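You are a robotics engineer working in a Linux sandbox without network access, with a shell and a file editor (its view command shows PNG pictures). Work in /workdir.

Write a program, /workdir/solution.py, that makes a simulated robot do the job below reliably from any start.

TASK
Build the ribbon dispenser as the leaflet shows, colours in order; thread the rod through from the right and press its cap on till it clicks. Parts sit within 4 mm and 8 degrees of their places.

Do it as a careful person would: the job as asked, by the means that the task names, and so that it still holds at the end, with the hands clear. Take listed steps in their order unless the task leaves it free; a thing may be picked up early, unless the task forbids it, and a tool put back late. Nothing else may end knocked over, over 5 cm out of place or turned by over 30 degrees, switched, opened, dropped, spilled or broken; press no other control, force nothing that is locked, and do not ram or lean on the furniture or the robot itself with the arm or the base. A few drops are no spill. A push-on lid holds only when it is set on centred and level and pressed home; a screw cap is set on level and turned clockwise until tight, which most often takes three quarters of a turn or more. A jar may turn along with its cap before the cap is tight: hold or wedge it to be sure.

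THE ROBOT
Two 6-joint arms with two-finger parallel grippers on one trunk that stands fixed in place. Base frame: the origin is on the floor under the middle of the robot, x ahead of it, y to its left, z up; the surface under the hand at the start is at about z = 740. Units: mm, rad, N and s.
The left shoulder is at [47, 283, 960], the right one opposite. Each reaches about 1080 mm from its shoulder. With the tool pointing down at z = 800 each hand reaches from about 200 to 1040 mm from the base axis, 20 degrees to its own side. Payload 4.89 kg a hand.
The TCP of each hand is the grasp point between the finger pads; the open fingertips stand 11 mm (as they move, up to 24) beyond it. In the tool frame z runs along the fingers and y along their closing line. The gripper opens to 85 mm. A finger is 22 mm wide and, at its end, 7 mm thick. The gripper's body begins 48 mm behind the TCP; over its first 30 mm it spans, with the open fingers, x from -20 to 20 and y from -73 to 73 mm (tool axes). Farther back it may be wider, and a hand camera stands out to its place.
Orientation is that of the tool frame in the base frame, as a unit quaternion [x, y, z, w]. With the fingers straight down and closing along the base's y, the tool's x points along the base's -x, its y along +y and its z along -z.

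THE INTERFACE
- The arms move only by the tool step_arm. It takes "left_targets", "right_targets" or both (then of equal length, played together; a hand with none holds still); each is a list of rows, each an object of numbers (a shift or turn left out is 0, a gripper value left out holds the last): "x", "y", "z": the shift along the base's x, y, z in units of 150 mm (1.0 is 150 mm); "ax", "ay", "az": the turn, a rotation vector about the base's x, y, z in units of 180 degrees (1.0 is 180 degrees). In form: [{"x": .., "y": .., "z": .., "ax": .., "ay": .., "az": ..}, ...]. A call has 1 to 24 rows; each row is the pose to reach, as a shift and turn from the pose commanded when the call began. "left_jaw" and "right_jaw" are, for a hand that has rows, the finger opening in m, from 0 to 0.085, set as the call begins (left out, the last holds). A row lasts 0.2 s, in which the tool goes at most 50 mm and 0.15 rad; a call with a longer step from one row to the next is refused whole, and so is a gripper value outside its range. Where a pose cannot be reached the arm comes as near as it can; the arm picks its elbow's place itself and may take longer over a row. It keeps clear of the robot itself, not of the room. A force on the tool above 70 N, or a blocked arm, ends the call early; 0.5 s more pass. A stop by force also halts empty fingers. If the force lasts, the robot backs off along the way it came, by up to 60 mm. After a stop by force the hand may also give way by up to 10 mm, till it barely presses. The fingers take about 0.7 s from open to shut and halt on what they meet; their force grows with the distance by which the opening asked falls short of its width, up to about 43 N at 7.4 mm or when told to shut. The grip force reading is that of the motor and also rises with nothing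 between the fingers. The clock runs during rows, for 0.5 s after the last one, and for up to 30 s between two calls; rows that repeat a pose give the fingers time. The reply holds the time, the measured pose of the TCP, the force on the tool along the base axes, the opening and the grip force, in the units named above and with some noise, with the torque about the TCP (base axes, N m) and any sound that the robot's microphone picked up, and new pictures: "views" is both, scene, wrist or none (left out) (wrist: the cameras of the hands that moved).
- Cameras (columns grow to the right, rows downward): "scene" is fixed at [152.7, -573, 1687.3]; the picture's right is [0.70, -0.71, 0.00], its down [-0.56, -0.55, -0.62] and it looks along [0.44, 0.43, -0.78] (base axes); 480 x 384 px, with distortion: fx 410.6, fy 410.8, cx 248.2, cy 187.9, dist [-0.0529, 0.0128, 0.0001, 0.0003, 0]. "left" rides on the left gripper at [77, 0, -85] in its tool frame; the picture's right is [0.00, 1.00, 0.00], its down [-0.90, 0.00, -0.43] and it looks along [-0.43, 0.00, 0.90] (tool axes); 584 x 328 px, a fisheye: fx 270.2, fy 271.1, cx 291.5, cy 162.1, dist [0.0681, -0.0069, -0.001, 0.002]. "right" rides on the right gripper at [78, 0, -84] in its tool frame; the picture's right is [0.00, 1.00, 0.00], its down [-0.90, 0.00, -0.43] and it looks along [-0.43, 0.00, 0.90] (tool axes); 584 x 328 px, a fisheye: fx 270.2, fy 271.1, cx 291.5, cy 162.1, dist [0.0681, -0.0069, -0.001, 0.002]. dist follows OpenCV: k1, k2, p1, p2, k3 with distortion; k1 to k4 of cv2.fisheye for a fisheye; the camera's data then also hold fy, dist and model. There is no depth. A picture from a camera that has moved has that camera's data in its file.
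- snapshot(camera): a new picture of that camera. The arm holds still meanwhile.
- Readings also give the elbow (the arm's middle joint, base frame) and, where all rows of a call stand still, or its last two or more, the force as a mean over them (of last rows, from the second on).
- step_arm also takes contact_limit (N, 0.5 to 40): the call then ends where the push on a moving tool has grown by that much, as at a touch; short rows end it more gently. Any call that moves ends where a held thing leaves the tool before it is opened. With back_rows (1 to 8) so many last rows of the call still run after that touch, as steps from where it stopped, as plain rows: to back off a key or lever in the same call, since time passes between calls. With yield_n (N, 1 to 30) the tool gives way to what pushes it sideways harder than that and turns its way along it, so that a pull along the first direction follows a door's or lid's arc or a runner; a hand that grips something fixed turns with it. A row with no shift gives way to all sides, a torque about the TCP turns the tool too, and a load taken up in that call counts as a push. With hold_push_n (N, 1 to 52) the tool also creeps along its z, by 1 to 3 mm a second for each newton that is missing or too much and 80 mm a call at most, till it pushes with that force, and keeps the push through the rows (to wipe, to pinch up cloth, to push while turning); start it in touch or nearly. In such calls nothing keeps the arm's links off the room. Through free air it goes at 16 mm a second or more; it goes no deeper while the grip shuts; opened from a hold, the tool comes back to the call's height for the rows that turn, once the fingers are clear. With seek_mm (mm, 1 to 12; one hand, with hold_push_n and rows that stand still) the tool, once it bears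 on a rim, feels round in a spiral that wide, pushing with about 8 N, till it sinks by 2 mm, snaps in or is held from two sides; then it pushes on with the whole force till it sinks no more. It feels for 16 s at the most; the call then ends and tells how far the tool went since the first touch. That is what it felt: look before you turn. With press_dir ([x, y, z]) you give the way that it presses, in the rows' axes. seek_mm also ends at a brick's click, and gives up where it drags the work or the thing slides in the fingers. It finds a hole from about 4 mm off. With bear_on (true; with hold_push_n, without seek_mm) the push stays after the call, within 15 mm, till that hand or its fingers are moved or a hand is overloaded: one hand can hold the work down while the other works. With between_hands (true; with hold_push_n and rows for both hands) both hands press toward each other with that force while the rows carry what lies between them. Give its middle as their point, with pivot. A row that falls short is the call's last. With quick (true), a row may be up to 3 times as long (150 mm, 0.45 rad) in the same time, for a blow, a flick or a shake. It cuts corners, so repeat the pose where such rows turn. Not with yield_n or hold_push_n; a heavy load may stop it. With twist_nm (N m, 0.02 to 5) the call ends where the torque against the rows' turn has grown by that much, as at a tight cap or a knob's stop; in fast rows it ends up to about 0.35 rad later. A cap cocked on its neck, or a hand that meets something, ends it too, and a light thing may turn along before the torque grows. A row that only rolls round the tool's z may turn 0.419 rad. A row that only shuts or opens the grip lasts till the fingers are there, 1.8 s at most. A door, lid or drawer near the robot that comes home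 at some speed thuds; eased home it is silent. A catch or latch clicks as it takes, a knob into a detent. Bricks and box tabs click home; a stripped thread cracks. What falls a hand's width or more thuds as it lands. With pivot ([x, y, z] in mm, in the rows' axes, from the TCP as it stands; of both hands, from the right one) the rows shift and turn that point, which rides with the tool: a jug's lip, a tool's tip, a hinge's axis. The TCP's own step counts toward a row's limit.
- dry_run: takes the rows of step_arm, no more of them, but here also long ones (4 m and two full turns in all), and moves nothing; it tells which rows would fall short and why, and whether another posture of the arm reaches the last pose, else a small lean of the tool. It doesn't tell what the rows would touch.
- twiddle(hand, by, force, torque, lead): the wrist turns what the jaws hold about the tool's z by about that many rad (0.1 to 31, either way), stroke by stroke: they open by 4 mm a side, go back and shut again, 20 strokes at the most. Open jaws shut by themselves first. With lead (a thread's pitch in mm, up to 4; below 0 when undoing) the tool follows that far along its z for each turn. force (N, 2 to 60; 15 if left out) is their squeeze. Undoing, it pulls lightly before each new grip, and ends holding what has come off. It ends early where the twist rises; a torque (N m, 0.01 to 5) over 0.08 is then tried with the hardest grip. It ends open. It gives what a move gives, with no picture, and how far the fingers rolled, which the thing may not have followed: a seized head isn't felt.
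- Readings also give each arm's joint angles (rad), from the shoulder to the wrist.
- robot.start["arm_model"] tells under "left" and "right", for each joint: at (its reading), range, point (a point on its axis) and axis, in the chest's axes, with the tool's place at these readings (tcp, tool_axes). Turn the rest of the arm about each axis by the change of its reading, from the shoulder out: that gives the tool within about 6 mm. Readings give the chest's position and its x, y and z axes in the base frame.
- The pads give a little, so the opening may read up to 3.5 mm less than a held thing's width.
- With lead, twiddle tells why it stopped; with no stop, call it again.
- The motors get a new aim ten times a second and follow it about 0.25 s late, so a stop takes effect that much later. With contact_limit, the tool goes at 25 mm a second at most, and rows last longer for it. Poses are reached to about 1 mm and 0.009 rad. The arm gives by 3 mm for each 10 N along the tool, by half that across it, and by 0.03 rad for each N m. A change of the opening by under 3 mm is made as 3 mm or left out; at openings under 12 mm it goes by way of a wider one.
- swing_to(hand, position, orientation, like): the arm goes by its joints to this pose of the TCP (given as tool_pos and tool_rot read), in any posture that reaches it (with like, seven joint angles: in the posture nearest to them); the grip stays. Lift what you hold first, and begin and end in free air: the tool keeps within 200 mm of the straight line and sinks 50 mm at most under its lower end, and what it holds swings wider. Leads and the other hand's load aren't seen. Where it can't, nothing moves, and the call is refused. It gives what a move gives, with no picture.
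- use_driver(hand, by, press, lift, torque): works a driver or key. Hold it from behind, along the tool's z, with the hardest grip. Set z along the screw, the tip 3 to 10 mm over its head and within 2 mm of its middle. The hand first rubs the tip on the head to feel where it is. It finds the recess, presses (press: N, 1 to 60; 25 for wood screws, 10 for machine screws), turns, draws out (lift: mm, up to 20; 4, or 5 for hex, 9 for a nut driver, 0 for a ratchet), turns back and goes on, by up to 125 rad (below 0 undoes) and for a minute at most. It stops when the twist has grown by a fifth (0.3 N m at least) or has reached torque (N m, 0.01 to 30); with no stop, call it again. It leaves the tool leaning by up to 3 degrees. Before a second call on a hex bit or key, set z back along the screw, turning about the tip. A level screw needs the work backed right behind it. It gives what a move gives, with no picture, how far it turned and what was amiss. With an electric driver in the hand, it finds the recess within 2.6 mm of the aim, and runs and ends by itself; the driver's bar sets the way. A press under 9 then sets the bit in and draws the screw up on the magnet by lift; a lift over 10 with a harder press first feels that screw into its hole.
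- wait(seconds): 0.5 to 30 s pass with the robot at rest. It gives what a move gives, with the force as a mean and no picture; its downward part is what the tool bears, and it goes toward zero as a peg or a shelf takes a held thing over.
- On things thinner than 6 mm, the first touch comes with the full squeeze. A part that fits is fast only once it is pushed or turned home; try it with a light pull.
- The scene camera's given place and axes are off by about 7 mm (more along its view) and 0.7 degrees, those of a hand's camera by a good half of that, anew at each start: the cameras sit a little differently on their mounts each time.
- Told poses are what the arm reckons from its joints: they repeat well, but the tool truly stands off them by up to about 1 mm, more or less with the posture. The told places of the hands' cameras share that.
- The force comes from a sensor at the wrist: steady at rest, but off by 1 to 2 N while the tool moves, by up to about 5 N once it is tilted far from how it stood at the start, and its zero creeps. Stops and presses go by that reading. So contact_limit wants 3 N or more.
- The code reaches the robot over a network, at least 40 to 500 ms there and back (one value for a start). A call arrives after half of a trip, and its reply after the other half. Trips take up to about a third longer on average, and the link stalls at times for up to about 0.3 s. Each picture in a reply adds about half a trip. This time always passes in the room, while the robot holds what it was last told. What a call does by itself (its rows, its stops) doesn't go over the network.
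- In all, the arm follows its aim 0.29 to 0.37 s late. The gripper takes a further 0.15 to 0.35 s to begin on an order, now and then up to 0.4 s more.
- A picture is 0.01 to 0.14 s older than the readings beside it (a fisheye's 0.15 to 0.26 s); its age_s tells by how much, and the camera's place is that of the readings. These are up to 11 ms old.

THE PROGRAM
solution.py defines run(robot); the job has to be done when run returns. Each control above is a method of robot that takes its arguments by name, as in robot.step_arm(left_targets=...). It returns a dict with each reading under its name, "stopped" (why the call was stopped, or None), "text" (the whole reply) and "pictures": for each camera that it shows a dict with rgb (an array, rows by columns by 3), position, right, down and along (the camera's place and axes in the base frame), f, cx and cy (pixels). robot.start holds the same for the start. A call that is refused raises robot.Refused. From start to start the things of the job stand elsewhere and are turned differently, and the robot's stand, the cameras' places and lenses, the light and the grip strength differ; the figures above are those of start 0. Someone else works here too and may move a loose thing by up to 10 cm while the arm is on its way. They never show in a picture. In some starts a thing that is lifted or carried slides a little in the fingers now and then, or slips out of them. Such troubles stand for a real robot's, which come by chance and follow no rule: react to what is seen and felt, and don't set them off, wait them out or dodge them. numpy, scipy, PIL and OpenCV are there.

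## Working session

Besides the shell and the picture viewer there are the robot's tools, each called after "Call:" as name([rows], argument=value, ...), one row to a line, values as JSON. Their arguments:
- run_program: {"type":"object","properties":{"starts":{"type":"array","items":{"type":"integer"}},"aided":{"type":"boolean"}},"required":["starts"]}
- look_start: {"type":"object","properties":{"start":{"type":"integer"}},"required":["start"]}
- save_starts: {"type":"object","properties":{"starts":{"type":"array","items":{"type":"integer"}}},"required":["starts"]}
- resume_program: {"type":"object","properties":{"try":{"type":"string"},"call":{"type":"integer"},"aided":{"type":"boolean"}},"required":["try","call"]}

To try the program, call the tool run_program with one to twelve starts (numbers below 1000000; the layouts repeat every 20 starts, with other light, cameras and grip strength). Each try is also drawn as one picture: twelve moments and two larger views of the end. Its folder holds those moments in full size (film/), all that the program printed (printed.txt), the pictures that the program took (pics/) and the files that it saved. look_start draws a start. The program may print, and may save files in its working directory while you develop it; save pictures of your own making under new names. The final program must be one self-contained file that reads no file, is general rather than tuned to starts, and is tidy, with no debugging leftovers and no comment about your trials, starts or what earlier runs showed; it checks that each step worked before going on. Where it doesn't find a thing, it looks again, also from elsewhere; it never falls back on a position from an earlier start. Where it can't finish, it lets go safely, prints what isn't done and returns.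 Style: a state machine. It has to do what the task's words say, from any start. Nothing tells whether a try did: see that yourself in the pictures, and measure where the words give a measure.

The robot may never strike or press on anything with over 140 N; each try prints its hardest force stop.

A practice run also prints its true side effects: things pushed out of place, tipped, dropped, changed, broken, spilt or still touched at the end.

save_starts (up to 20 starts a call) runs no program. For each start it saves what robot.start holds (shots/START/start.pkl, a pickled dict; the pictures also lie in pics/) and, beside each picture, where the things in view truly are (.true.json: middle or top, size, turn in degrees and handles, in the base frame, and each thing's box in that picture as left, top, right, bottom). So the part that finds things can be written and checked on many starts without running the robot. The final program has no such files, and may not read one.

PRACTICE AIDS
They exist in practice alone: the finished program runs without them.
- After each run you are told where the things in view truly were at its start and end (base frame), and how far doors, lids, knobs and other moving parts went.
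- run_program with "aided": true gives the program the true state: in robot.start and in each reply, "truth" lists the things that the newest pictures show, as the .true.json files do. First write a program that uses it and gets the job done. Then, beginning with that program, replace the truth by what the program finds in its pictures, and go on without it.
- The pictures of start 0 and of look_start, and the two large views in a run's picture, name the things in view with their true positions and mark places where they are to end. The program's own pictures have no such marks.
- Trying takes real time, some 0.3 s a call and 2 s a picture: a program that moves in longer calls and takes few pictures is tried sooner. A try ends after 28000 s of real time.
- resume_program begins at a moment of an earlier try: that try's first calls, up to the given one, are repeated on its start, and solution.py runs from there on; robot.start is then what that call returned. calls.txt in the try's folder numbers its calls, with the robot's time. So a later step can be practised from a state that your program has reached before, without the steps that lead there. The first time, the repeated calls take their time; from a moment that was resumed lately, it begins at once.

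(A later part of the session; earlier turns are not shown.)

```bash
cd /workdir && ls && wc -l src/*.py dbg.py
```

```text
build.py
cam0.py
dbg.py
dev.py
e1.py
e2.py
e3.py
ed.py
ev.py
ex
mk.sh
mock.py
moved.py
pics
replay.py
runs
shots
solution.py
src
src_old
start0
summ.py
t1.py
t10.py
t11.py
t12.py
t13.py
t14.py
t15.py
t16.py
t17.py
t18.py
t19.py
t2.py
t20.py
t21.py
t22.py
t3.py
t4.py
t5.py
t6.py
t7.py
t8.py
t9.py
tools.py
v
  221 src/a_geometry.py
  143 src/b_shapes.py
  242 src/c_vision.py
  213 src/d_search.py
  189 src/e_hand.py
  126 src/f_bench.py
  203 src/g_parts.py
  329 src/h_workshop.py
  279 src/i_job.py
  104 dbg.py
 2049 total
```

```bash
cd /workdir && cat src/a_*.py src/b_*.py
```

```text
"""Builds the ribbon dispenser of the leaflet with two arms and their hand cameras.

Lengths are in mm, angles in degrees unless a name says otherwise, poses are 4 x 4 matrices.
"""
from contextlib import suppress
from copy import copy
from enum import Enum
from functools import lru_cache
from itertools import product
from typing import NamedTuple

import cv2
import numpy as np
from scipy import fft
from scipy.ndimage import gaussian_filter1d
from scipy.spatial.transform import Rotation

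# ====================================================================== geometry

X, Y, Z = np.eye(3)
EYE = np.eye(4)


def pose(position=(0, 0, 0), rotation=np.eye(3)):
    result = np.eye(4)
    result[:3, :3], result[:3, 3] = rotation, position
    return result


def shift(x=0.0, y=0.0, z=0.0):
    return pose((x, y, z))


def turn(axis, degrees):
    return twist(np.r_[0, 0, 0, np.asarray(axis) * np.radians(degrees)])


def twist(step):
    """The pose of a shift and a rotation vector (rad)."""
    return pose(step[:3], Rotation.from_rotvec(step[3:]).as_matrix())


def untwist(frame):
    return np.r_[frame[:3, 3], Rotation.from_matrix(frame[:3, :3]).as_rotvec()]


def flat(x, y, z, yaw):
    return shift(x, y, z) @ turn(Z, yaw)


def inverse(frame):
    return pose(-frame[:3, :3].T @ frame[:3, 3], frame[:3, :3].T)


def carry(frame, points):
    return np.asarray(points, float) @ frame[:3, :3].T + frame[:3, 3]


def unit(vectors):
    return vectors / (np.linalg.norm(vectors, axis=-1, keepdims=True) + 1e-12)


def angle_between(a, b):
    return np.degrees(np.arccos(np.clip(unit(a) @ unit(b), -1, 1)))


def yaw_of(frame):
    return np.degrees(np.arctan2(frame[1, 0], frame[0, 0]))


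def wrap(degrees):
    return (degrees + 180) % 360 - 180


def apart(a, b):
    """Distance and angle between two poses."""
    step = untwist(inverse(a) @ b)
    return np.linalg.norm(step[:3]), np.degrees(np.linalg.norm(step[3:]))


def swing(a, b):
    """The smallest rotation that takes direction a to direction b."""
    return turn(unit(np.cross(a, b)), angle_between(a, b))


def leaning(degrees, azimuths):
    """Rotations by one angle about several level axes."""
    return [turn(turn(Z, azimuth)[:3, 0], degrees) for azimuth in azimuths]


def ramp(values, low, high):
    return np.clip((values - low) / (high - low), 0, 1)


def rectangle(x0, x1, y0, y1):
    return np.array([[x0, y0], [x1, y0], [x1, y1], [x0, y1]], float)


def arc(radius, start=0.0, sweep=360.0, centre=(0, 0)):
    count = int(sweep / (9 if radius > 15 else 15))
    angles = np.radians(start + np.linspace(0, sweep, count + 1))
    points = np.c_[np.cos(angles), np.sin(angles)] * radius + centre
    return points[:-1] if sweep == 360 else points


class Solid:
    """A convex solid between two outlines that lie at two heights of a frame."""

    def __init__(self, outline, low, high, frame=EYE, top=None):
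        count = len(outline)
        lower = carry(frame, np.c_[outline, np.full(count, low)])
        upper = carry(frame, np.c_[outline if top is None else top, np.full(count, high)])
        self.corners = np.r_[lower, upper]
        self.middle = self.corners.mean(0)
        self.radius = np.linalg.norm(self.corners - self.middle, axis=1).max()
        sides = unit(np.cross(np.roll(lower, -1, 0) - lower, upper - lower))
        sides *= np.sign(((lower - self.middle) * sides).sum(1))[:, None]
        up = frame[:3, 2]
        self.normals = np.r_[sides, [-up, up]]
        self.offsets = (self.corners @ self.normals.T).max(0)
        self.edges = []
        for i in range(count):
            j = (i + 1) % count
            self.edges += [(lower[i], lower[j], sides[i], -up), (upper[i], upper[j], sides[i], up),
                           (lower[i], upper[i], sides[i], sides[i - 1])]
        self.skin = np.concatenate([np.linspace(a, b, 2 + int(np.linalg.norm(b - a) / 30)) for a, b, _, _ in self.edges])

    def distance(self, points):
        """How far points lie outside, at least; negative inside."""
        heights = points @ self.normals.T - self.offsets
        aside, beyond = heights[:, :-2].max(1), heights[:, -2:].max(1)
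        return np.where(np.minimum(aside, beyond) > 0, np.hypot(aside, beyond), np.maximum(aside, beyond))

    def hides(self, points, eye, margin):
        """Which points the solid, grown by a margin, hides from an eye."""
        height = points @ self.normals.T - self.offsets - margin
        rate = (eye - points) @ self.normals.T
        rate = np.where(abs(rate) < 1e-9, 1e-9, rate)
        crossing = -height / rate
        enter = np.where(rate < 0, crossing, 0).max(1)
        leave = np.where(rate > 0, crossing, 1).min(1)
        return np.maximum(enter, 0) < np.minimum(leave, 1)


def box(x0, x1, y0, y1, z0, z1):
    return Solid(rectangle(x0, x1, y0, y1), z0, z1)


def marking(outline, height, frame=EYE, facing=1):
    """The edges of a flat outline on a face: a slot, a hole or a label."""
    points, normal = carry(frame, np.c_[outline, np.full(len(outline), height)]), facing * frame[:3, 2]
    return [(a, b, normal, normal) for a, b in zip(points, np.roll(points, -1, 0))]


class Shape:
    """Convex solids, with points strung along the edges that a picture can show."""

    def __init__(self, solids, markings=(), step=3.0, unseen=()):
        self.solids = list(solids) + list(unseen)
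        rows = []
        edges = [(edge, False) for solid in solids for edge in solid.edges] + [(edge, True) for edge in markings]
        for (a, b, left, right), drawn in edges:
            count = max(1, int(round(np.linalg.norm(b - a) / step)))
            sharp = left @ right > 0.99 if drawn else left @ right < 0.6
            rows += [np.r_[a + (b - a) * (k + 0.5) / count, unit(b - a), left, right, sharp] for k in range(count)]
        rows = np.array(rows)
        self.points, self.tangents, self.left, self.right = np.split(rows[:, :12], 4, axis=1)
        self.sharp = rows[:, 12] > 0
        self.skin = np.concatenate([solid.corners for solid in self.solids] + [self.points[self.sharp]])
        self.middle = (self.skin.min(0) + self.skin.max(0)) / 2
        self.radius = np.linalg.norm(self.skin - self.middle, axis=1).max()

    def outline(self, eye):
        """Which edge points face an eye as a contour or as a crease."""
        sight = unit(eye - self.points)
        left, right = (sight * self.left).sum(1), (sight * self.right).sum(1)
        contour = (left > 0) != (right > 0)
        crease = self.sharp & (np.minimum(left, right) > 0.15)
        return (contour | crease) & (abs((sight * self.tangents).sum(1)) < 0.97)

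    def shown(self, eye):
        """The numbers of the edge points that an eye can see."""
        chosen = np.flatnonzero(self.outline(eye))
        return chosen[~self.hides(self.points[chosen], eye, -0.3)]

    def bottom(self, where):
        return carry(where, self.skin)[:, 2].min()

    def standing(self, rotation, point):
        """The pose, so turned, with the middle over a point and the bottom at its height."""
        middle = carry(rotation, self.middle)
        return shift(point[0] - middle[0], point[1] - middle[1], point[2] - self.bottom(rotation)) @ rotation

    def hides(self, points, eye, margin):
        hidden = np.zeros(len(points), bool)
        way = unit(eye - points)
        for solid in self.solids:
            near = np.linalg.norm(np.cross(solid.middle - points, way), axis=1) < solid.radius + 2 * abs(margin)
            near &= ~hidden
            if near.any():
                hidden[near] = solid.hides(points[near], eye, margin)
        return hidden

    def distance(self, points, limit=40.0):
        """The least distance of points from the shape, up to a limit."""
        for solid in self.solids:
            near = np.linalg.norm(points - solid.middle, axis=1) < solid.radius + limit
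            if near.any():
                limit = min(limit, solid.distance(points[near]).min())
        return limit


def room_between(shape_a, pose_a, shape_b, pose_b, limit=40.0):
    """About how far apart two shapes are, up to a limit; negative where they overlap."""
    b_in_a = inverse(pose_a) @ pose_b
    if np.linalg.norm(carry(b_in_a, shape_b.middle) - shape_a.middle) > shape_a.radius + shape_b.radius + limit:
        return limit
    limit = shape_a.distance(carry(b_in_a, shape_b.skin), limit)
    return shape_b.distance(carry(inverse(b_in_a), shape_a.skin), limit)


# ====================================================================== the things of the job

TABLE_Z = 740.0
BOARD_TOP, BOARD_HALF = 14.0, (115.0, 130.0)
BASE_TOP = 22.0
SLOT_DEPTH = 10.0
SLOT_Y = 8.0
HOLE_HEIGHT = 38.5
AXIS_HEIGHT = BASE_TOP - SLOT_DEPTH + HOLE_HEIGHT
END_X = 82.0
DIVIDER_XS = (-48.0, -16.0, 16.0, 48.0)
ROLL_XS = {"white": -64.0, "green": -32.0, "red": 0.0, "yellow": 32.0, "purple": 64.0}
PEG_X, PEG_Y = 88.0, -42.0
ROD_SHAFT, ROD_HEAD = 186.0, 16.0
ALONG_X = pose(rotation=np.array([Y, Z, X]).T)

# Where the parts wait, in the frames of their boards.
END_PLATE_STANDS = ((-19.5, 5.0), (-80.5, 5.0))
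DIVIDER_STANDS = ((80.7, 85.0), (26.9, 85.0), (-26.9, 85.0), (-80.7, 85.0))
ROD_STAND = (87.0, -102.0, 28.0)


def plate_shape(thickness, width, height, bore):
    """Origin in the middle of the foot, x across the faces, z up."""
    outline = np.r_[[[width / 2, 0]], arc(width / 2, 0, 180, (0, height - width / 2)), [[-width / 2, 0]]]
    hole = arc(bore / 2, centre=(0, HOLE_HEIGHT))
    holes = [edge for side in (-1, 1) for edge in marking(hole, side * thickness / 2, ALONG_X, side)]
    return Shape([Solid(outline, -thickness / 2, thickness / 2, ALONG_X)], holes, 2.5)


def base_shape():
    """Origin under the middle, x toward the rod's head, the pegs at -y."""
    mouths = [(x, 2.6, 20.8) for x in DIVIDER_XS] + [(x, 4.6, 25.8) for x in (-END_X, END_X)]
    lines = [edge for x, half_x, half_y in mouths
             for edge in marking(rectangle(x - half_x, x + half_x, SLOT_Y - half_y, SLOT_Y + half_y), BASE_TOP)]
    pegs = [Solid(arc(2.5, centre=(x, PEG_Y))[::2], BASE_TOP, BASE_TOP + 14) for x in (-PEG_X, PEG_X)]
    wedges = [Solid(np.array([[11, 0], [23.5, 0], [23.5, 7]]) * [side, 1] + [SLOT_Y, BASE_TOP], x - 12, x + 12, ALONG_X)
              for x in ROLL_XS.values() for side in (-1, 1)]
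    return Shape([box(-105, 105, -55, 55, 0, BASE_TOP)] + pegs, lines, unseen=wedges)


def roll_shape():
    """Origin in the middle, z along the bore."""
    rings = [edge for side in (-1, 1) for radius in (21.0, 5.5)
             for edge in marking(arc(radius), side * 12.5, facing=side)]
    return Shape([Solid(arc(28.0), -12.5, 12.5)], rings, 2.5)


def rod_shape():
    """Origin where the shaft leaves the head, x toward the head."""
    taper = Solid(arc(1.2), -ROD_SHAFT, 4 - ROD_SHAFT, ALONG_X, top=arc(3.3))
    shaft = Solid(arc(3.3), 4 - ROD_SHAFT, 0, ALONG_X)
    chamfer = Solid(arc(11.0), ROD_HEAD - 2, ROD_HEAD, ALONG_X, top=arc(9.0))
    return Shape([taper, shaft, Solid(arc(11.0), 0, ROD_HEAD - 2, ALONG_X), chamfer], step=6.0)


def cap_shape():
    """Origin in the middle, open toward -z."""
    hole = marking(arc(4.0), -10, facing=-1)
    return Shape([Solid(arc(11.0), -10, 8), Solid(arc(11.0), 8, 10, top=arc(9.0))], hole, 2.0)


def guide_shape():
    """Origin under the middle, x along the bar, z along the teeth."""
    teeth = [box(x - 1.6, x + 1.6, -4, 4, 12, 26) for x in (-80, -48, -16, 16, 48, 80)]
    holes = [edge for x in (-PEG_X, PEG_X) for edge in marking(arc(3.0, centre=(x, 0))[::2], 12)]
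    return Shape([box(-98, 98, -8, 8, 0, 12)] + teeth, holes, 2.5)


BOARD = Shape([Solid(rectangle(-1, 1, -1, 1) * BOARD_HALF, 0, BOARD_TOP)], step=4.0)
CRADLES = Shape([box(x - 5, x + 5, -113, -91, BOARD_TOP, 30) for x in (-56, 56)])
LEAFLET = Shape([Solid(np.array([[0, 0], [195, 0], [135, 268]]), -212, 212, ALONG_X)], step=12.0)
BASE = base_shape()
END_PLATE = plate_shape(8.0, 50.0, 63.5, 9.5)
DIVIDER = plate_shape(4.0, 40.0, 58.5, 12.0)
ROLL = roll_shape()
ROD = rod_shape()
CAP = cap_shape()
GUIDE = guide_shape()


class Thing:
    """A thing of the job: its shape, and its pose on the table or in the tool frame of the hand that holds it."""

    def __init__(self, name, shape, place):
        self.name, self.shape, self.place = name, shape, place
        self.parent = None  # the hand that holds it, or the thing that it rides on

    @property
    def pose(self):
        return self.place if self.parent is None else self.parent.pose @ self.place

    @property
    def middle(self):
        return carry(self.pose, self.shape.middle)

    def put(self, where, parent=None):
        self.parent = parent
        self.place = where if parent is None else inverse(parent.pose) @ where

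    def attach(self, parent):
        self.put(self.pose, parent)
        return self


# ====================================================================== the gripper

DOWN = turn(Y, 180)
CAMERA_IN_TOOL = pose((76.7, 0, -84.1), np.array([[0, 1, 0], [-0.903, 0, -0.43], [-0.43, 0, 0.903]]).T)


def finger_reach(gap):
    """How far the fingertips stand beyond the tool point at an opening."""
    return np.sqrt(57.5 ** 2 - (gap / 2 - 5.5) ** 2) - 33.7


def fingertip_shape(tip=9.5, inner=42.4, outer=50.3):
    """The contour that the open fingers' ends show to their own camera."""
    lines = []
    for side in (-1, 1):
        path = np.array([[9, outer, tip - 6], [9, outer, tip - 1], [9, outer - 1, tip], [9, inner + 1, tip],
                         [7, inner, tip], [-7, inner, tip]]) * [1, side, 1]
        lines += [(a, b, -Z, -Z) for a, b in zip(path[::2], path[1::2])]
    return Shape([], lines, 1.0)


FINGERTIPS = fingertip_shape()


@lru_cache(maxsize=None)
def gripper_shape(gap, with_camera=True):
    tip, half = finger_reach(gap), gap / 2
    solids = [box(-20, 20, -42, 42, -100, -48), Solid(arc(38.0)[::2], -200, -97), box(-56, -37, -22, 22, -122, -79)]
    for side in (-1, 1):
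        finger = np.array([[half, tip], [half + 7, tip], [half + 14, tip - 38], [half, tip - 38]])
        links = np.array([[half + 3, tip - 36], [half + 24, tip - 36], [half + 36, tip - 50], [40, -85], [6, -60]])
        links = cv2.convexHull(links.astype(np.float32))[:, 0]
        solids += [Solid(finger * [side, 1], -11, 11, ALONG_X), Solid(links * [side, 1], -19, 19, ALONG_X)]
    if with_camera:
        solids.append(Solid(rectangle(-15, 15, -16, 16), -28, 0, CAMERA_IN_TOOL))
    return Shape(solids, step=5.0)
```

```bash
cd /workdir && cat src/c_*.py src/d_*.py
```

```text
# ====================================================================== pictures

class Camera:
    """A hand's camera: how it truly sits on its mount, and the hue that the table has in it."""

    def __init__(self):
        self.mount = EYE
        self.table_hue = None


class View:
    """One fisheye picture, with the poses of its camera and of the tool that carries it."""

    def __init__(self, picture, camera, gap):
        self.camera, self.gap = camera, gap
        self.slack = EYE  # how far the arm stood off its told pose, as far as a fit has shown it
        self.blockers = []  # what stood in the way only while this picture was taken
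        axes = Rotation.from_matrix(np.c_[picture["right"], picture["down"], picture["along"]]).as_matrix()
        self.told = pose(picture["position"], axes)
        self.tool = self.told @ inverse(CAMERA_IN_TOOL)  # for the fingers in the picture only
        self.focal = np.array([picture["f"], picture["fy"]])
        self.centre = np.array([picture["cx"], picture["cy"]])
        self.lens = np.r_[np.array(picture["dist"])[::-1], 1.0]
        self.rgb = np.asarray(picture["rgb"], np.float32)
        self.size = np.array(self.rgb.shape[1::-1])
        self.free = self.free_pixels()
        self.tones = self.tones_against_table()

    @property
    def pose(self):
        return self.told @ self.camera.mount @ self.slack

    def pixels(self, local):
        """Where points given in the camera's frame appear."""
        radius = np.hypot(local[..., 0], local[..., 1]) + 1e-12
        angle = np.arctan2(radius, local[..., 2])
        return local[..., :2] * (angle * np.polyval(self.lens, angle ** 2) / radius)[..., None] * self.focal + self.centre

    def project(self, points):
        return self.pixels(carry(inverse(self.pose), points))

    def sample(self, image, pixels, how=cv2.INTER_LINEAR):
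        pixels = pixels.astype(np.float32)
        return cv2.remap(image, pixels[..., 0], pixels[..., 1], how)

    def shows(self, pixels):
        return self.sample(self.free, pixels.reshape(-1, 1, 2)).reshape(pixels.shape[:-1]) > 0.99

    def free_pixels(self):
        """The part of the picture that neither the lens's rim nor the fingers cover."""
        columns, rows = np.meshgrid(np.arange(self.size[0]), np.arange(self.size[1]))
        free = (np.hypot(columns - self.centre[0], rows - self.centre[1]) < 1.08 * self.focal[0]).astype(np.uint8)
        to_camera = inverse(self.pose) @ self.tool
        for solid in gripper_shape(round(self.gap), False).solids[3:]:
            hull = cv2.convexHull(self.pixels(carry(to_camera, solid.corners)).astype(np.int32))
            cv2.fillConvexPoly(free, hull, 0)
        margin = 5 if self.camera.mount is not EYE else 21
        free = cv2.erode(free, np.ones((margin, margin), np.uint8))
        free[:3], free[-3:], free[:, :3], free[:, -3:] = 0, 0, 0, 0
        return free.astype(np.float32)

    def tones_against_table(self):
        """Log brightness, log red/green and log green/blue, all zero for the table's wood."""
        red, green, blue = np.moveaxis(np.log(cv2.GaussianBlur(self.rgb, (0, 0), 0.7) + 8), -1, 0)
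        tones = np.dstack([(red + green + blue) / 3, red - green, green - blue])
        clipped = self.rgb[..., 0] >= 248
        if self.camera.table_hue is None:
            values = tones[(self.free > 0) & ~clipped & (self.rgb[..., 0] > 110)]
            warm = values[values[:, 2] > np.percentile(values[:, 2], 88) - 0.1]
            self.camera.table_hue = np.median(warm[:, 1:], axis=0)
        tones[..., 1:] -= self.camera.table_hue
        burnt = clipped & (tones[..., 2] > -0.16)
        tones[burnt, 1:] = np.maximum(tones[burnt, 1:], 0)
        values = tones[self.free > 0]
        table = values[np.linalg.norm(values[:, 1:], axis=1) < 0.06]
        tones[..., 0] -= np.median(table[:, 0]) if len(table) > 2000 else np.percentile(values[:, 0], 75)
        return tones


# ====================================================================== fitting shapes to edges

MOUNT_SPREAD = np.r_[3.0, 3.0, 6.0, np.radians([0.4, 0.4, 0.4])]
ARM_SPREAD = np.r_[0.5, 0.5, 0.5, np.radians([0.08, 0.08, 0.08])]


class Edges:
    """The edge points of a thing that one view should show, and the picture's steps across them."""

    STRIDE = 0.5

    def __init__(self, view, shape, where, blockers, width, masked=True):
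        self.view = view
        eye = view.pose[:3, 3]
        chosen = shape.shown(carry(inverse(where), eye))
        points = carry(where, shape.points[chosen])
        seen = view.shows(view.project(points)) if masked and len(points) else np.ones(len(points), bool)
        for other, other_pose in blockers + view.blockers * masked:
            back = inverse(other_pose)
            seen[seen] = ~other.hides(carry(back, points[seen]), carry(back, eye), 0.8)
        self.points, tangents = shape.points[chosen[seen]], shape.tangents[chosen[seen]]
        self.count = len(self.points)
        if self.count:
            self.pixels = view.project(carry(where, self.points))
            along = unit(view.project(carry(where, self.points + 0.3 * tangents)) - self.pixels)
            self.normals = along[:, ::-1] * [1, -1]
            self.offsets = np.arange(-2 * width - 6, 2 * width + 7) * self.STRIDE
            self.steps = self.steps_across(along, masked)

    def steps_across(self, along, masked):
        """The size of the colour step at each offset, with hue counting more than brightness."""
        lines = self.pixels[:, None] + self.offsets[:, None] * self.normals[:, None]
        colour = np.mean([self.view.sample(self.view.rgb, lines + k * along[:, None], cv2.INTER_CUBIC)
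                          for k in (-1.4, 0, 1.4)], axis=0)
        slope = gaussian_filter1d(colour, 1.6, axis=1, order=1) / self.STRIDE
        level = gaussian_filter1d(colour, 8.0, axis=1) + 25
        change = slope / level
        brightness = change.mean(2)
        hue = np.linalg.norm(change - brightness[..., None], axis=2)
        return np.hypot(brightness, 2.0 * hue) * (self.view.sample(self.view.free, lines) if masked else 1)

    def motion(self, where):
        """Pixels across the edges per shift and turn of the thing (its frame), and per those of the camera."""
        to_camera = inverse(self.view.pose) @ where
        local = carry(to_camera, self.points)
        gradient = np.stack([((self.view.pixels(local + 0.05 * axis) - self.pixels) * self.normals).sum(1) / 0.05
                             for axis in np.eye(3)], axis=1)
        own = gradient @ to_camera[:3, :3]
        return np.c_[own, np.cross(self.points, own)], -np.c_[gradient, np.cross(local, gradient)]

    def ridges(self):
        """The steps that are stronger than their neighbours, rated from 0 to 1."""
        steps = self.steps
        peaks = np.zeros_like(steps)
        peaks[:, 1:-1] = (steps[:, 1:-1] > steps[:, :-2]) & (steps[:, 1:-1] >= steps[:, 2:])
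        return peaks * steps ** 2 / (steps ** 2 + 0.035 ** 2)

    def nearest(self, width):
        """For each point the offset of the step that most likely is its edge, and that step's rating."""
        ridges = self.ridges() * (abs(self.offsets) <= width)
        best = (ridges * np.exp(-0.5 * (self.offsets / (0.7 * width)) ** 2)).argmax(1).clip(1, len(self.offsets) - 2)
        rows = np.arange(self.count)
        before, at, after = (self.steps[rows, best + k] for k in (-1, 0, 1))
        fraction = np.clip(0.5 * (before - after) / (before - 2 * at + after - 1e-9), -1, 1)
        return self.offsets[best] + self.STRIDE * fraction, ridges[rows, best]


def spread(shifts, turns, frame=EYE):
    """A matrix whose columns are the one-sigma shifts and turns of a thing, along the axes of a frame in it."""
    axes, origin = frame[:3, :3], frame[:3, 3]
    columns = [np.r_[axis, 0, 0, 0] * size for axis, size in zip(axes.T, shifts)]
    columns += [np.r_[np.cross(origin, axis), axis] * np.radians(size) for axis, size in zip(axes.T, turns)]
    return np.array([column for column in columns if column.any()]).T


class Fit:
    """The pose at which a shape's edges best lie on those of some pictures."""

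    def __init__(self, views, shape, guess, freedom, blockers=(), play=1.0):
        self.views, self.shape, self.blockers = [copy(view) for view in views], shape, list(blockers)
        self.pose, self.freedom = guess, freedom
        self.moved = np.zeros(freedom.shape[1])
        self.play = ARM_SPREAD * play * (len(views) > 1)
        self.slacks = {view: np.zeros(6) for view in self.views}
        self.score, self.count = 0.0, 0

    def edges(self, width):
        found = [Edges(view, self.shape, self.pose, self.blockers, width) for view in self.views]
        return [edges for edges in found if edges.count]

    def step(self, amounts):
        self.pose = self.pose @ twist(self.freedom @ amounts)
        self.moved += amounts

    def search(self, reach=1.0):
        """Random search, from blurred steps to sharp ones, over the poses that the freedom allows."""
        found = self.edges(24)
        if not found:
            return self
        rates = np.concatenate([edges.motion(self.pose)[0] for edges in found]) @ self.freedom / Edges.STRIDE
        ridges = np.concatenate([edges.ridges() for edges in found]).astype(np.float32)
        every = max(1, len(rates) // 300)
        rates, ridges = rates[::every], ridges[::every]
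        rows, length = np.arange(len(rates)), ridges.shape[1]
        random = np.random.default_rng(0)
        scale = np.sqrt((rates ** 2).mean(0)) + 1e-6
        trials = random.normal(size=(3000, len(scale))) * reach
        for blur in (5.0, 3.5, 2.5, 1.8, 1.4):
            soft = np.max([np.roll(ridges, k, 1) * np.exp(-0.5 * (k / blur) ** 2) for k in range(-10, 11)], axis=0)
            soft = soft - 0.7 * soft.mean(1, keepdims=True)
            soft[:, [0, -1]] = 0
            at = np.rint(trials @ rates.T + length // 2).astype(int).clip(0, length - 1)
            merit = soft[rows, at].mean(1) - 0.004 * ((trials + self.moved) ** 2).sum(1)
            best = trials[np.argsort(-merit)[:40]]
            jitter = random.normal(size=(1200, len(scale))) * np.minimum(0.5 * blur / scale, 0.5 * reach)
            trials = np.r_[best, np.tile(best, (30, 1)) + jitter]
        self.step(best[0])
        return self

    def refine(self, widths=(4, 3, 2, 2), camera=None, fingers=False):
        """Robust least squares on the nearest steps; with a camera, its mount is solved for too."""
        for width in widths:
            found = self.edges(width)
            if not found:
                self.score, self.count = 0.0, 0
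                return self
            own = len(self.moved)
            known = np.r_[self.moved, untwist(camera.mount) / MOUNT_SPREAD if camera else np.zeros(6),
                          np.ravel([self.slacks[edges.view] for edges in found])]
            blocks = []
            for index, edges in enumerate(found):
                of_thing, of_camera = edges.motion(self.pose)
                rates = np.zeros((edges.count, len(known)))
                rates[:, :own] = of_thing @ self.freedom
                rates[:, own:own + 6] = of_camera * MOUNT_SPREAD * bool(camera)
                rates[:, own + 6 * index + 6:own + 6 * index + 12] = of_camera * self.play
                blocks.append((rates, *edges.nearest(width)))
                if fingers:
                    tips = Edges(edges.view, FINGERTIPS, edges.view.tool, [], width, masked=False)
                    rates = np.zeros((tips.count, len(known)))
                    rates[:, own:own + 6] = tips.motion(edges.view.tool)[1] * MOUNT_SPREAD
                    blocks.append((rates, *tips.nearest(width)))
            rates, offsets, ratings = (np.concatenate(part) for part in zip(*blocks))
            amounts = np.zeros(len(known))
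            for softness in np.linspace(width / 2, width / 5, 6):
                weights = 2.0 * ratings / (1 + ((offsets - rates @ amounts) / softness) ** 2)
                stiffness = rates.T @ (rates * weights[:, None]) + np.eye(len(known))
                amounts = np.linalg.solve(stiffness, rates.T @ (weights * offsets) - known)
            self.step(amounts[:own])
            if camera:
                camera.mount = camera.mount @ twist(amounts[own:own + 6] * MOUNT_SPREAD)
            else:
                for edges, more in zip(found, amounts[own + 6:].reshape(-1, 6)):
                    self.slacks[edges.view] += more
                    edges.view.slack = edges.view.slack @ twist(more * self.play)
            self.score = float(np.mean(ratings * np.exp(-0.5 * ((offsets - rates @ amounts) / 0.8) ** 2)))
            self.count = len(offsets)
        return self

    def solve(self):
        return self.search().search().search(0.4).refine()


# ====================================================================== finding things by colour, seen from above

NEUTRAL = (-0.16, -0.28)


def around(point, reach):
    return point[0] - reach, point[0] + reach, point[1] - reach, point[1] + reach


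def hue_distance(tones, hue):
    return np.hypot(tones[..., 1] - hue[0], tones[..., 2] - hue[1])


def neutral(tones):
    return ramp(hue_distance(tones, NEUTRAL), 0.19, 0.11)


def gray(tones):
    return neutral(tones) * ramp(tones[..., 0], -0.9, -0.6)


def white(tones):
    return neutral(tones) * ramp(tones[..., 0], -0.08, 0.17)


def wood(tones):
    return ramp(hue_distance(tones, (0.01, 0.02)), 0.17, 0.10) * ramp(tones[..., 0], -0.9, -0.6)


def beech(tones):
    return ramp(0.08 * tones[..., 1] + 0.12 * tones[..., 2], 0.005, 0.016) * ramp(hue_distance(tones, (0.08, 0.12)), 0.4, 0.25)


def dark(tones):
    return ramp(tones[..., 0], -0.1, -0.7)


def groove(tones):
    shade = np.ascontiguousarray(tones[..., 0] - 0.5 * tones[..., 2])
    return ramp(cv2.morphologyEx(shade, cv2.MORPH_BLACKHAT, np.ones((7, 7), np.uint8)), 0.05, 0.3)


def walnut(tones):
    return ramp(tones[..., 1] - 0.5 * tones[..., 2], 0.0, 0.08) * ramp(tones[..., 0], -0.15, -0.45) \
        * ramp(tones[..., 1], 0.6, 0.45)


def cherry(tones):
    return ramp(tones[..., 1], 0.25, 0.45) * ramp(tones[..., 2], 0.0, -0.12)


RIBBONS = {
    "white": lambda tones: neutral(tones) * ramp(tones[..., 0], -0.45, -0.15),
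    "green": lambda tones: ramp(tones[..., 1], -0.28, -0.42) * ramp(tones[..., 0], -0.3, -0.6),
    "red": lambda tones: ramp(tones[..., 1], 0.35, 0.55),
    "yellow": lambda tones: ramp(tones[..., 2], 0.3, 0.55) * ramp(tones[..., 1], 0.35, 0.2),
    "purple": lambda tones: ramp(tones[..., 2], -0.45, -0.65),
}


def patch(half_x, half_y, x=0.0, y=0.0):
    return lambda u, v: (abs(u - x) <= half_x) & (abs(v - y) <= half_y)


def ring(inner, outer):
    return lambda u, v: (np.hypot(u, v) >= inner) & (np.hypot(u, v) <= outer)


def less(area, hole):
    return lambda u, v: area(u, v) & ~hole(u, v)


def slots(u, v):
    return np.any([patch(3.5, 21, x, SLOT_Y)(u, v) for x in (-END_X, END_X) + DIVIDER_XS], axis=0)


class Stencil:
    """How a thing looks from above: areas with the tones that they should, or should not, have."""

    def __init__(self, radius, cell, heights, parts):
        self.radius, self.cell, self.heights, self.parts = radius, cell, heights, parts


BOARD_STENCIL = Stencil(195, 5, [14], [(1, gray, less(patch(115, 130), patch(85, 100))),
                                       (-1, gray, less(patch(135, 150), patch(118, 133)))])
LEAFLET_STENCIL = Stencil(250, 5, [4], [(1, wood, patch(205, 10, y=-14)), (-1, wood, patch(205, 12, y=14)),
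                                        (1, neutral, patch(205, 7, y=9)),
                                        (-0.3, neutral, less(patch(240, 8, y=8), patch(215, 30)))])
BASE_STENCIL = Stencil(140, 2.5, [BASE_TOP], [(0.5, beech, less(patch(104, 54), patch(88, 34))),
                                              (-0.5, beech, less(patch(119, 69), patch(107, 57))),
                                              (1, groove, slots), (-1, groove, less(patch(100, 21, y=SLOT_Y), slots))])
GUIDE_STENCIL = Stencil(120, 2.5, [12, 26], [(1, walnut, patch(97, 7)),
                                             (-0.7, dark, less(patch(112, 26), patch(104, 17)))])
CAP_STENCILS = [Stencil(30, 2, [top + 17], [(1, cherry, ring(0, 9)), (-1, cherry, ring(22, 29))]) for top in (0, BOARD_TOP)]
ROLL_STENCILS = {colour: Stencil(46, 2, [25, 32, 39], [(0.6, tone, ring(22.5, 26.5)), (0.6, white, ring(8, 17)),
                                                        (-0.3, white, ring(0, 4)), (-0.5, white, ring(37, 45))])
                 for colour, tone in RIBBONS.items()}


class Overhead:
    """Pictures laid onto a level plane, leaving out what known things cover."""

    def __init__(self, views, area, height, cell, covers=()):
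        self.xs, self.ys = np.arange(area[0], area[1], cell), np.arange(area[2], area[3], cell)
        self.x, self.y = np.meshgrid(self.xs, self.ys)
        points = np.dstack([self.x, self.y, np.full(self.x.shape, TABLE_Z + height)])
        self.tones, self.weights = [], []
        for view in views:
            free = view.free.copy()
            for shape, where in covers:
                for solid in shape.solids:
                    local = carry(inverse(view.pose) @ where, solid.skin)
                    local = local[local[:, 2] > 0.2 * np.linalg.norm(local, axis=1)]
                    if len(local) > 2:
                        cv2.fillConvexPoly(free, cv2.convexHull(view.pixels(local).astype(np.int32)), 0)
            pixels = view.project(points)
            steepness = unit(view.pose[:3, 3] - points)[..., 2]
            self.tones.append(view.sample(view.tones, pixels))
            self.weights.append(view.sample(free, pixels) * np.clip(steepness, 0, 1) ** 4)
        self.total = np.sum(self.weights, axis=0)
        self.seen = (self.total > 0.02).astype(np.float32)

    def layer(self, tone):
        summed = sum(tone(tones) * weights for tones, weights in zip(self.tones, self.weights))
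        return (self.seen * summed / np.maximum(self.total, 1e-6)).astype(np.float32)


def find(views, stencil, area, yaws=(0,), covers=()):
    """The best place for a stencil in an area (x0, x1, y0, y1): its score, and a pose at the height that fits."""
    rim = stencil.radius
    reach = np.arange(-(rim // stencil.cell), rim // stencil.cell + 1) * stencil.cell
    x, y = np.meshgrid(reach, reach)
    best = (-np.inf, None)
    for height in stencil.heights:
        plan = Overhead(views, np.add(area, [-rim, rim, -rim, rim]), height, stencil.cell, covers)
        inside = (plan.x >= area[0]) & (plan.x <= area[1]) & (plan.y >= area[2]) & (plan.y <= area[3])
        size = [fft.next_fast_len(length, real=True) for length in plan.x.shape]
        layers = {tone: fft.rfft2(plan.layer(tone), size) for _, tone, _ in stencil.parts}
        for yaw in yaws:
            cos, sin = np.cos(np.radians(yaw)), np.sin(np.radians(yaw))
            spectrum = 0
            for weight, tone, region in stencil.parts:
                kernel = region(x * cos + y * sin, y * cos - x * sin).astype(np.float32)
                spectrum = spectrum + layers[tone] * fft.rfft2(kernel * (weight / kernel.sum()), size).conj()
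            score = np.roll(fft.irfft2(spectrum, size), len(reach) // 2, (0, 1))[:len(plan.ys), :len(plan.xs)]
            score[~inside] = -9
            at = np.unravel_index(score.argmax(), score.shape)
            if score[at] > best[0]:
                best = (float(score[at]), flat(plan.x[at], plan.y[at], TABLE_Z + height, yaw))
    return best


def front_edge(views, covers):
    """The table's near edge, as the slope and offset of x over y."""
    plan = Overhead(views, (300, 720, -450, 350), 0, 4, covers)
    change = np.cumsum((3 * plan.layer(wood) - 1) * plan.seen, axis=1)
    edge = plan.xs[change.argmin(1)]
    slope = np.median((edge[100:] - edge[:100]) / (plan.ys[100:] - plan.ys[:100]))
    return slope, np.median(edge - slope * plan.ys)


# ====================================================================== finding things by their edges, however they lie

class EdgeField:
    """For some pictures, how clearly an edge of each direction runs through each point over a patch of the table."""

    CELL, LAYER, DIRECTIONS, LIFTS = 2.5, 5.0, 8, 8

    def __init__(self, views, centre, reach, shape, covers):
        self.views, self.shape = views, shape
        self.centre = np.r_[centre[:2], TABLE_Z]
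        self.rim = int(shape.radius / self.CELL) + 2
        self.span = 2 * int(reach / self.CELL)
        area = around(centre, (self.rim + self.span // 2) * self.CELL)
        heights = np.arange(self.LIFTS + min(2 * shape.radius, 70) // self.LAYER + 1) * self.LAYER
        plans = (Overhead(views, area, height, self.CELL / 2, covers) for height in heights)
        layers = [[self.oriented(*seen) for seen in zip(plan.tones, plan.weights)] for plan in plans]
        self.field = np.ascontiguousarray(np.transpose(layers, (1, 2, 0, 3, 4)))

    def oriented(self, tones, weights):
        """Edges by the direction across them. An even grain does not count."""
        down, right = np.gradient(tones * np.float32([1, 2, 2]), axis=(0, 1))
        doubled = np.dstack([(right ** 2 - down ** 2).sum(2), 2 * (right * down).sum(2)])
        doubled *= ((weights > 0.04) / (np.linalg.norm(doubled, axis=2) + 0.025 ** 2))[..., None]
        doubled = (cv2.GaussianBlur(doubled, (0, 0), 1.2) - cv2.GaussianBlur(doubled, (0, 0), 7))[::2, ::2]
        angles = 2 * np.pi * np.arange(self.DIRECTIONS) / self.DIRECTIONS
        return np.int16([100 * doubled @ [np.cos(angle), np.sin(angle)] for angle in angles])

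    def best_place(self, rotation):
        """The score and pose of the place where the shape, so turned, lies best on the edges."""
        where = self.shape.standing(rotation, self.centre)
        total, count = np.zeros((self.LIFTS, self.span, self.span), np.int16), 0
        for view, field in zip(self.views, self.field):
            eye = view.pose[:3, 3]
            chosen = self.shape.shown(carry(inverse(where), eye))
            chosen = chosen[::1 + len(chosen) // 60]
            points, tangents = carry(where, self.shape.points[chosen]), self.shape.tangents[chosen] @ rotation[:3, :3].T
            sight = eye - points
            along = tangents - sight * tangents[:, 2:] / sight[:, 2:]
            directions = np.rint(np.arctan2(along[:, 0], -along[:, 1]) / np.pi * self.DIRECTIONS).astype(int)
            cells = np.rint((points - self.centre) / [self.CELL, self.CELL, self.LAYER]).astype(int) + [self.rim, self.rim, 0]
            for direction, (x, y, z) in zip(directions % self.DIRECTIONS, cells):
                total += field[direction, z:z + self.LIFTS, y:y + self.span, x:x + self.span]
            count += len(chosen)
        z, y, x = np.unravel_index(total.argmax(), total.shape)
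        found = shift((x - self.span // 2) * self.CELL, (y - self.span // 2) * self.CELL, z * self.LAYER) @ where
        return total[z, y, x] / (count + 20), found

    def poses(self, rotations):
        """The best place for each of some rotations, the likeliest first."""
        return [where for _, where in sorted(map(self.best_place, rotations), key=lambda place: -place[0])]
```

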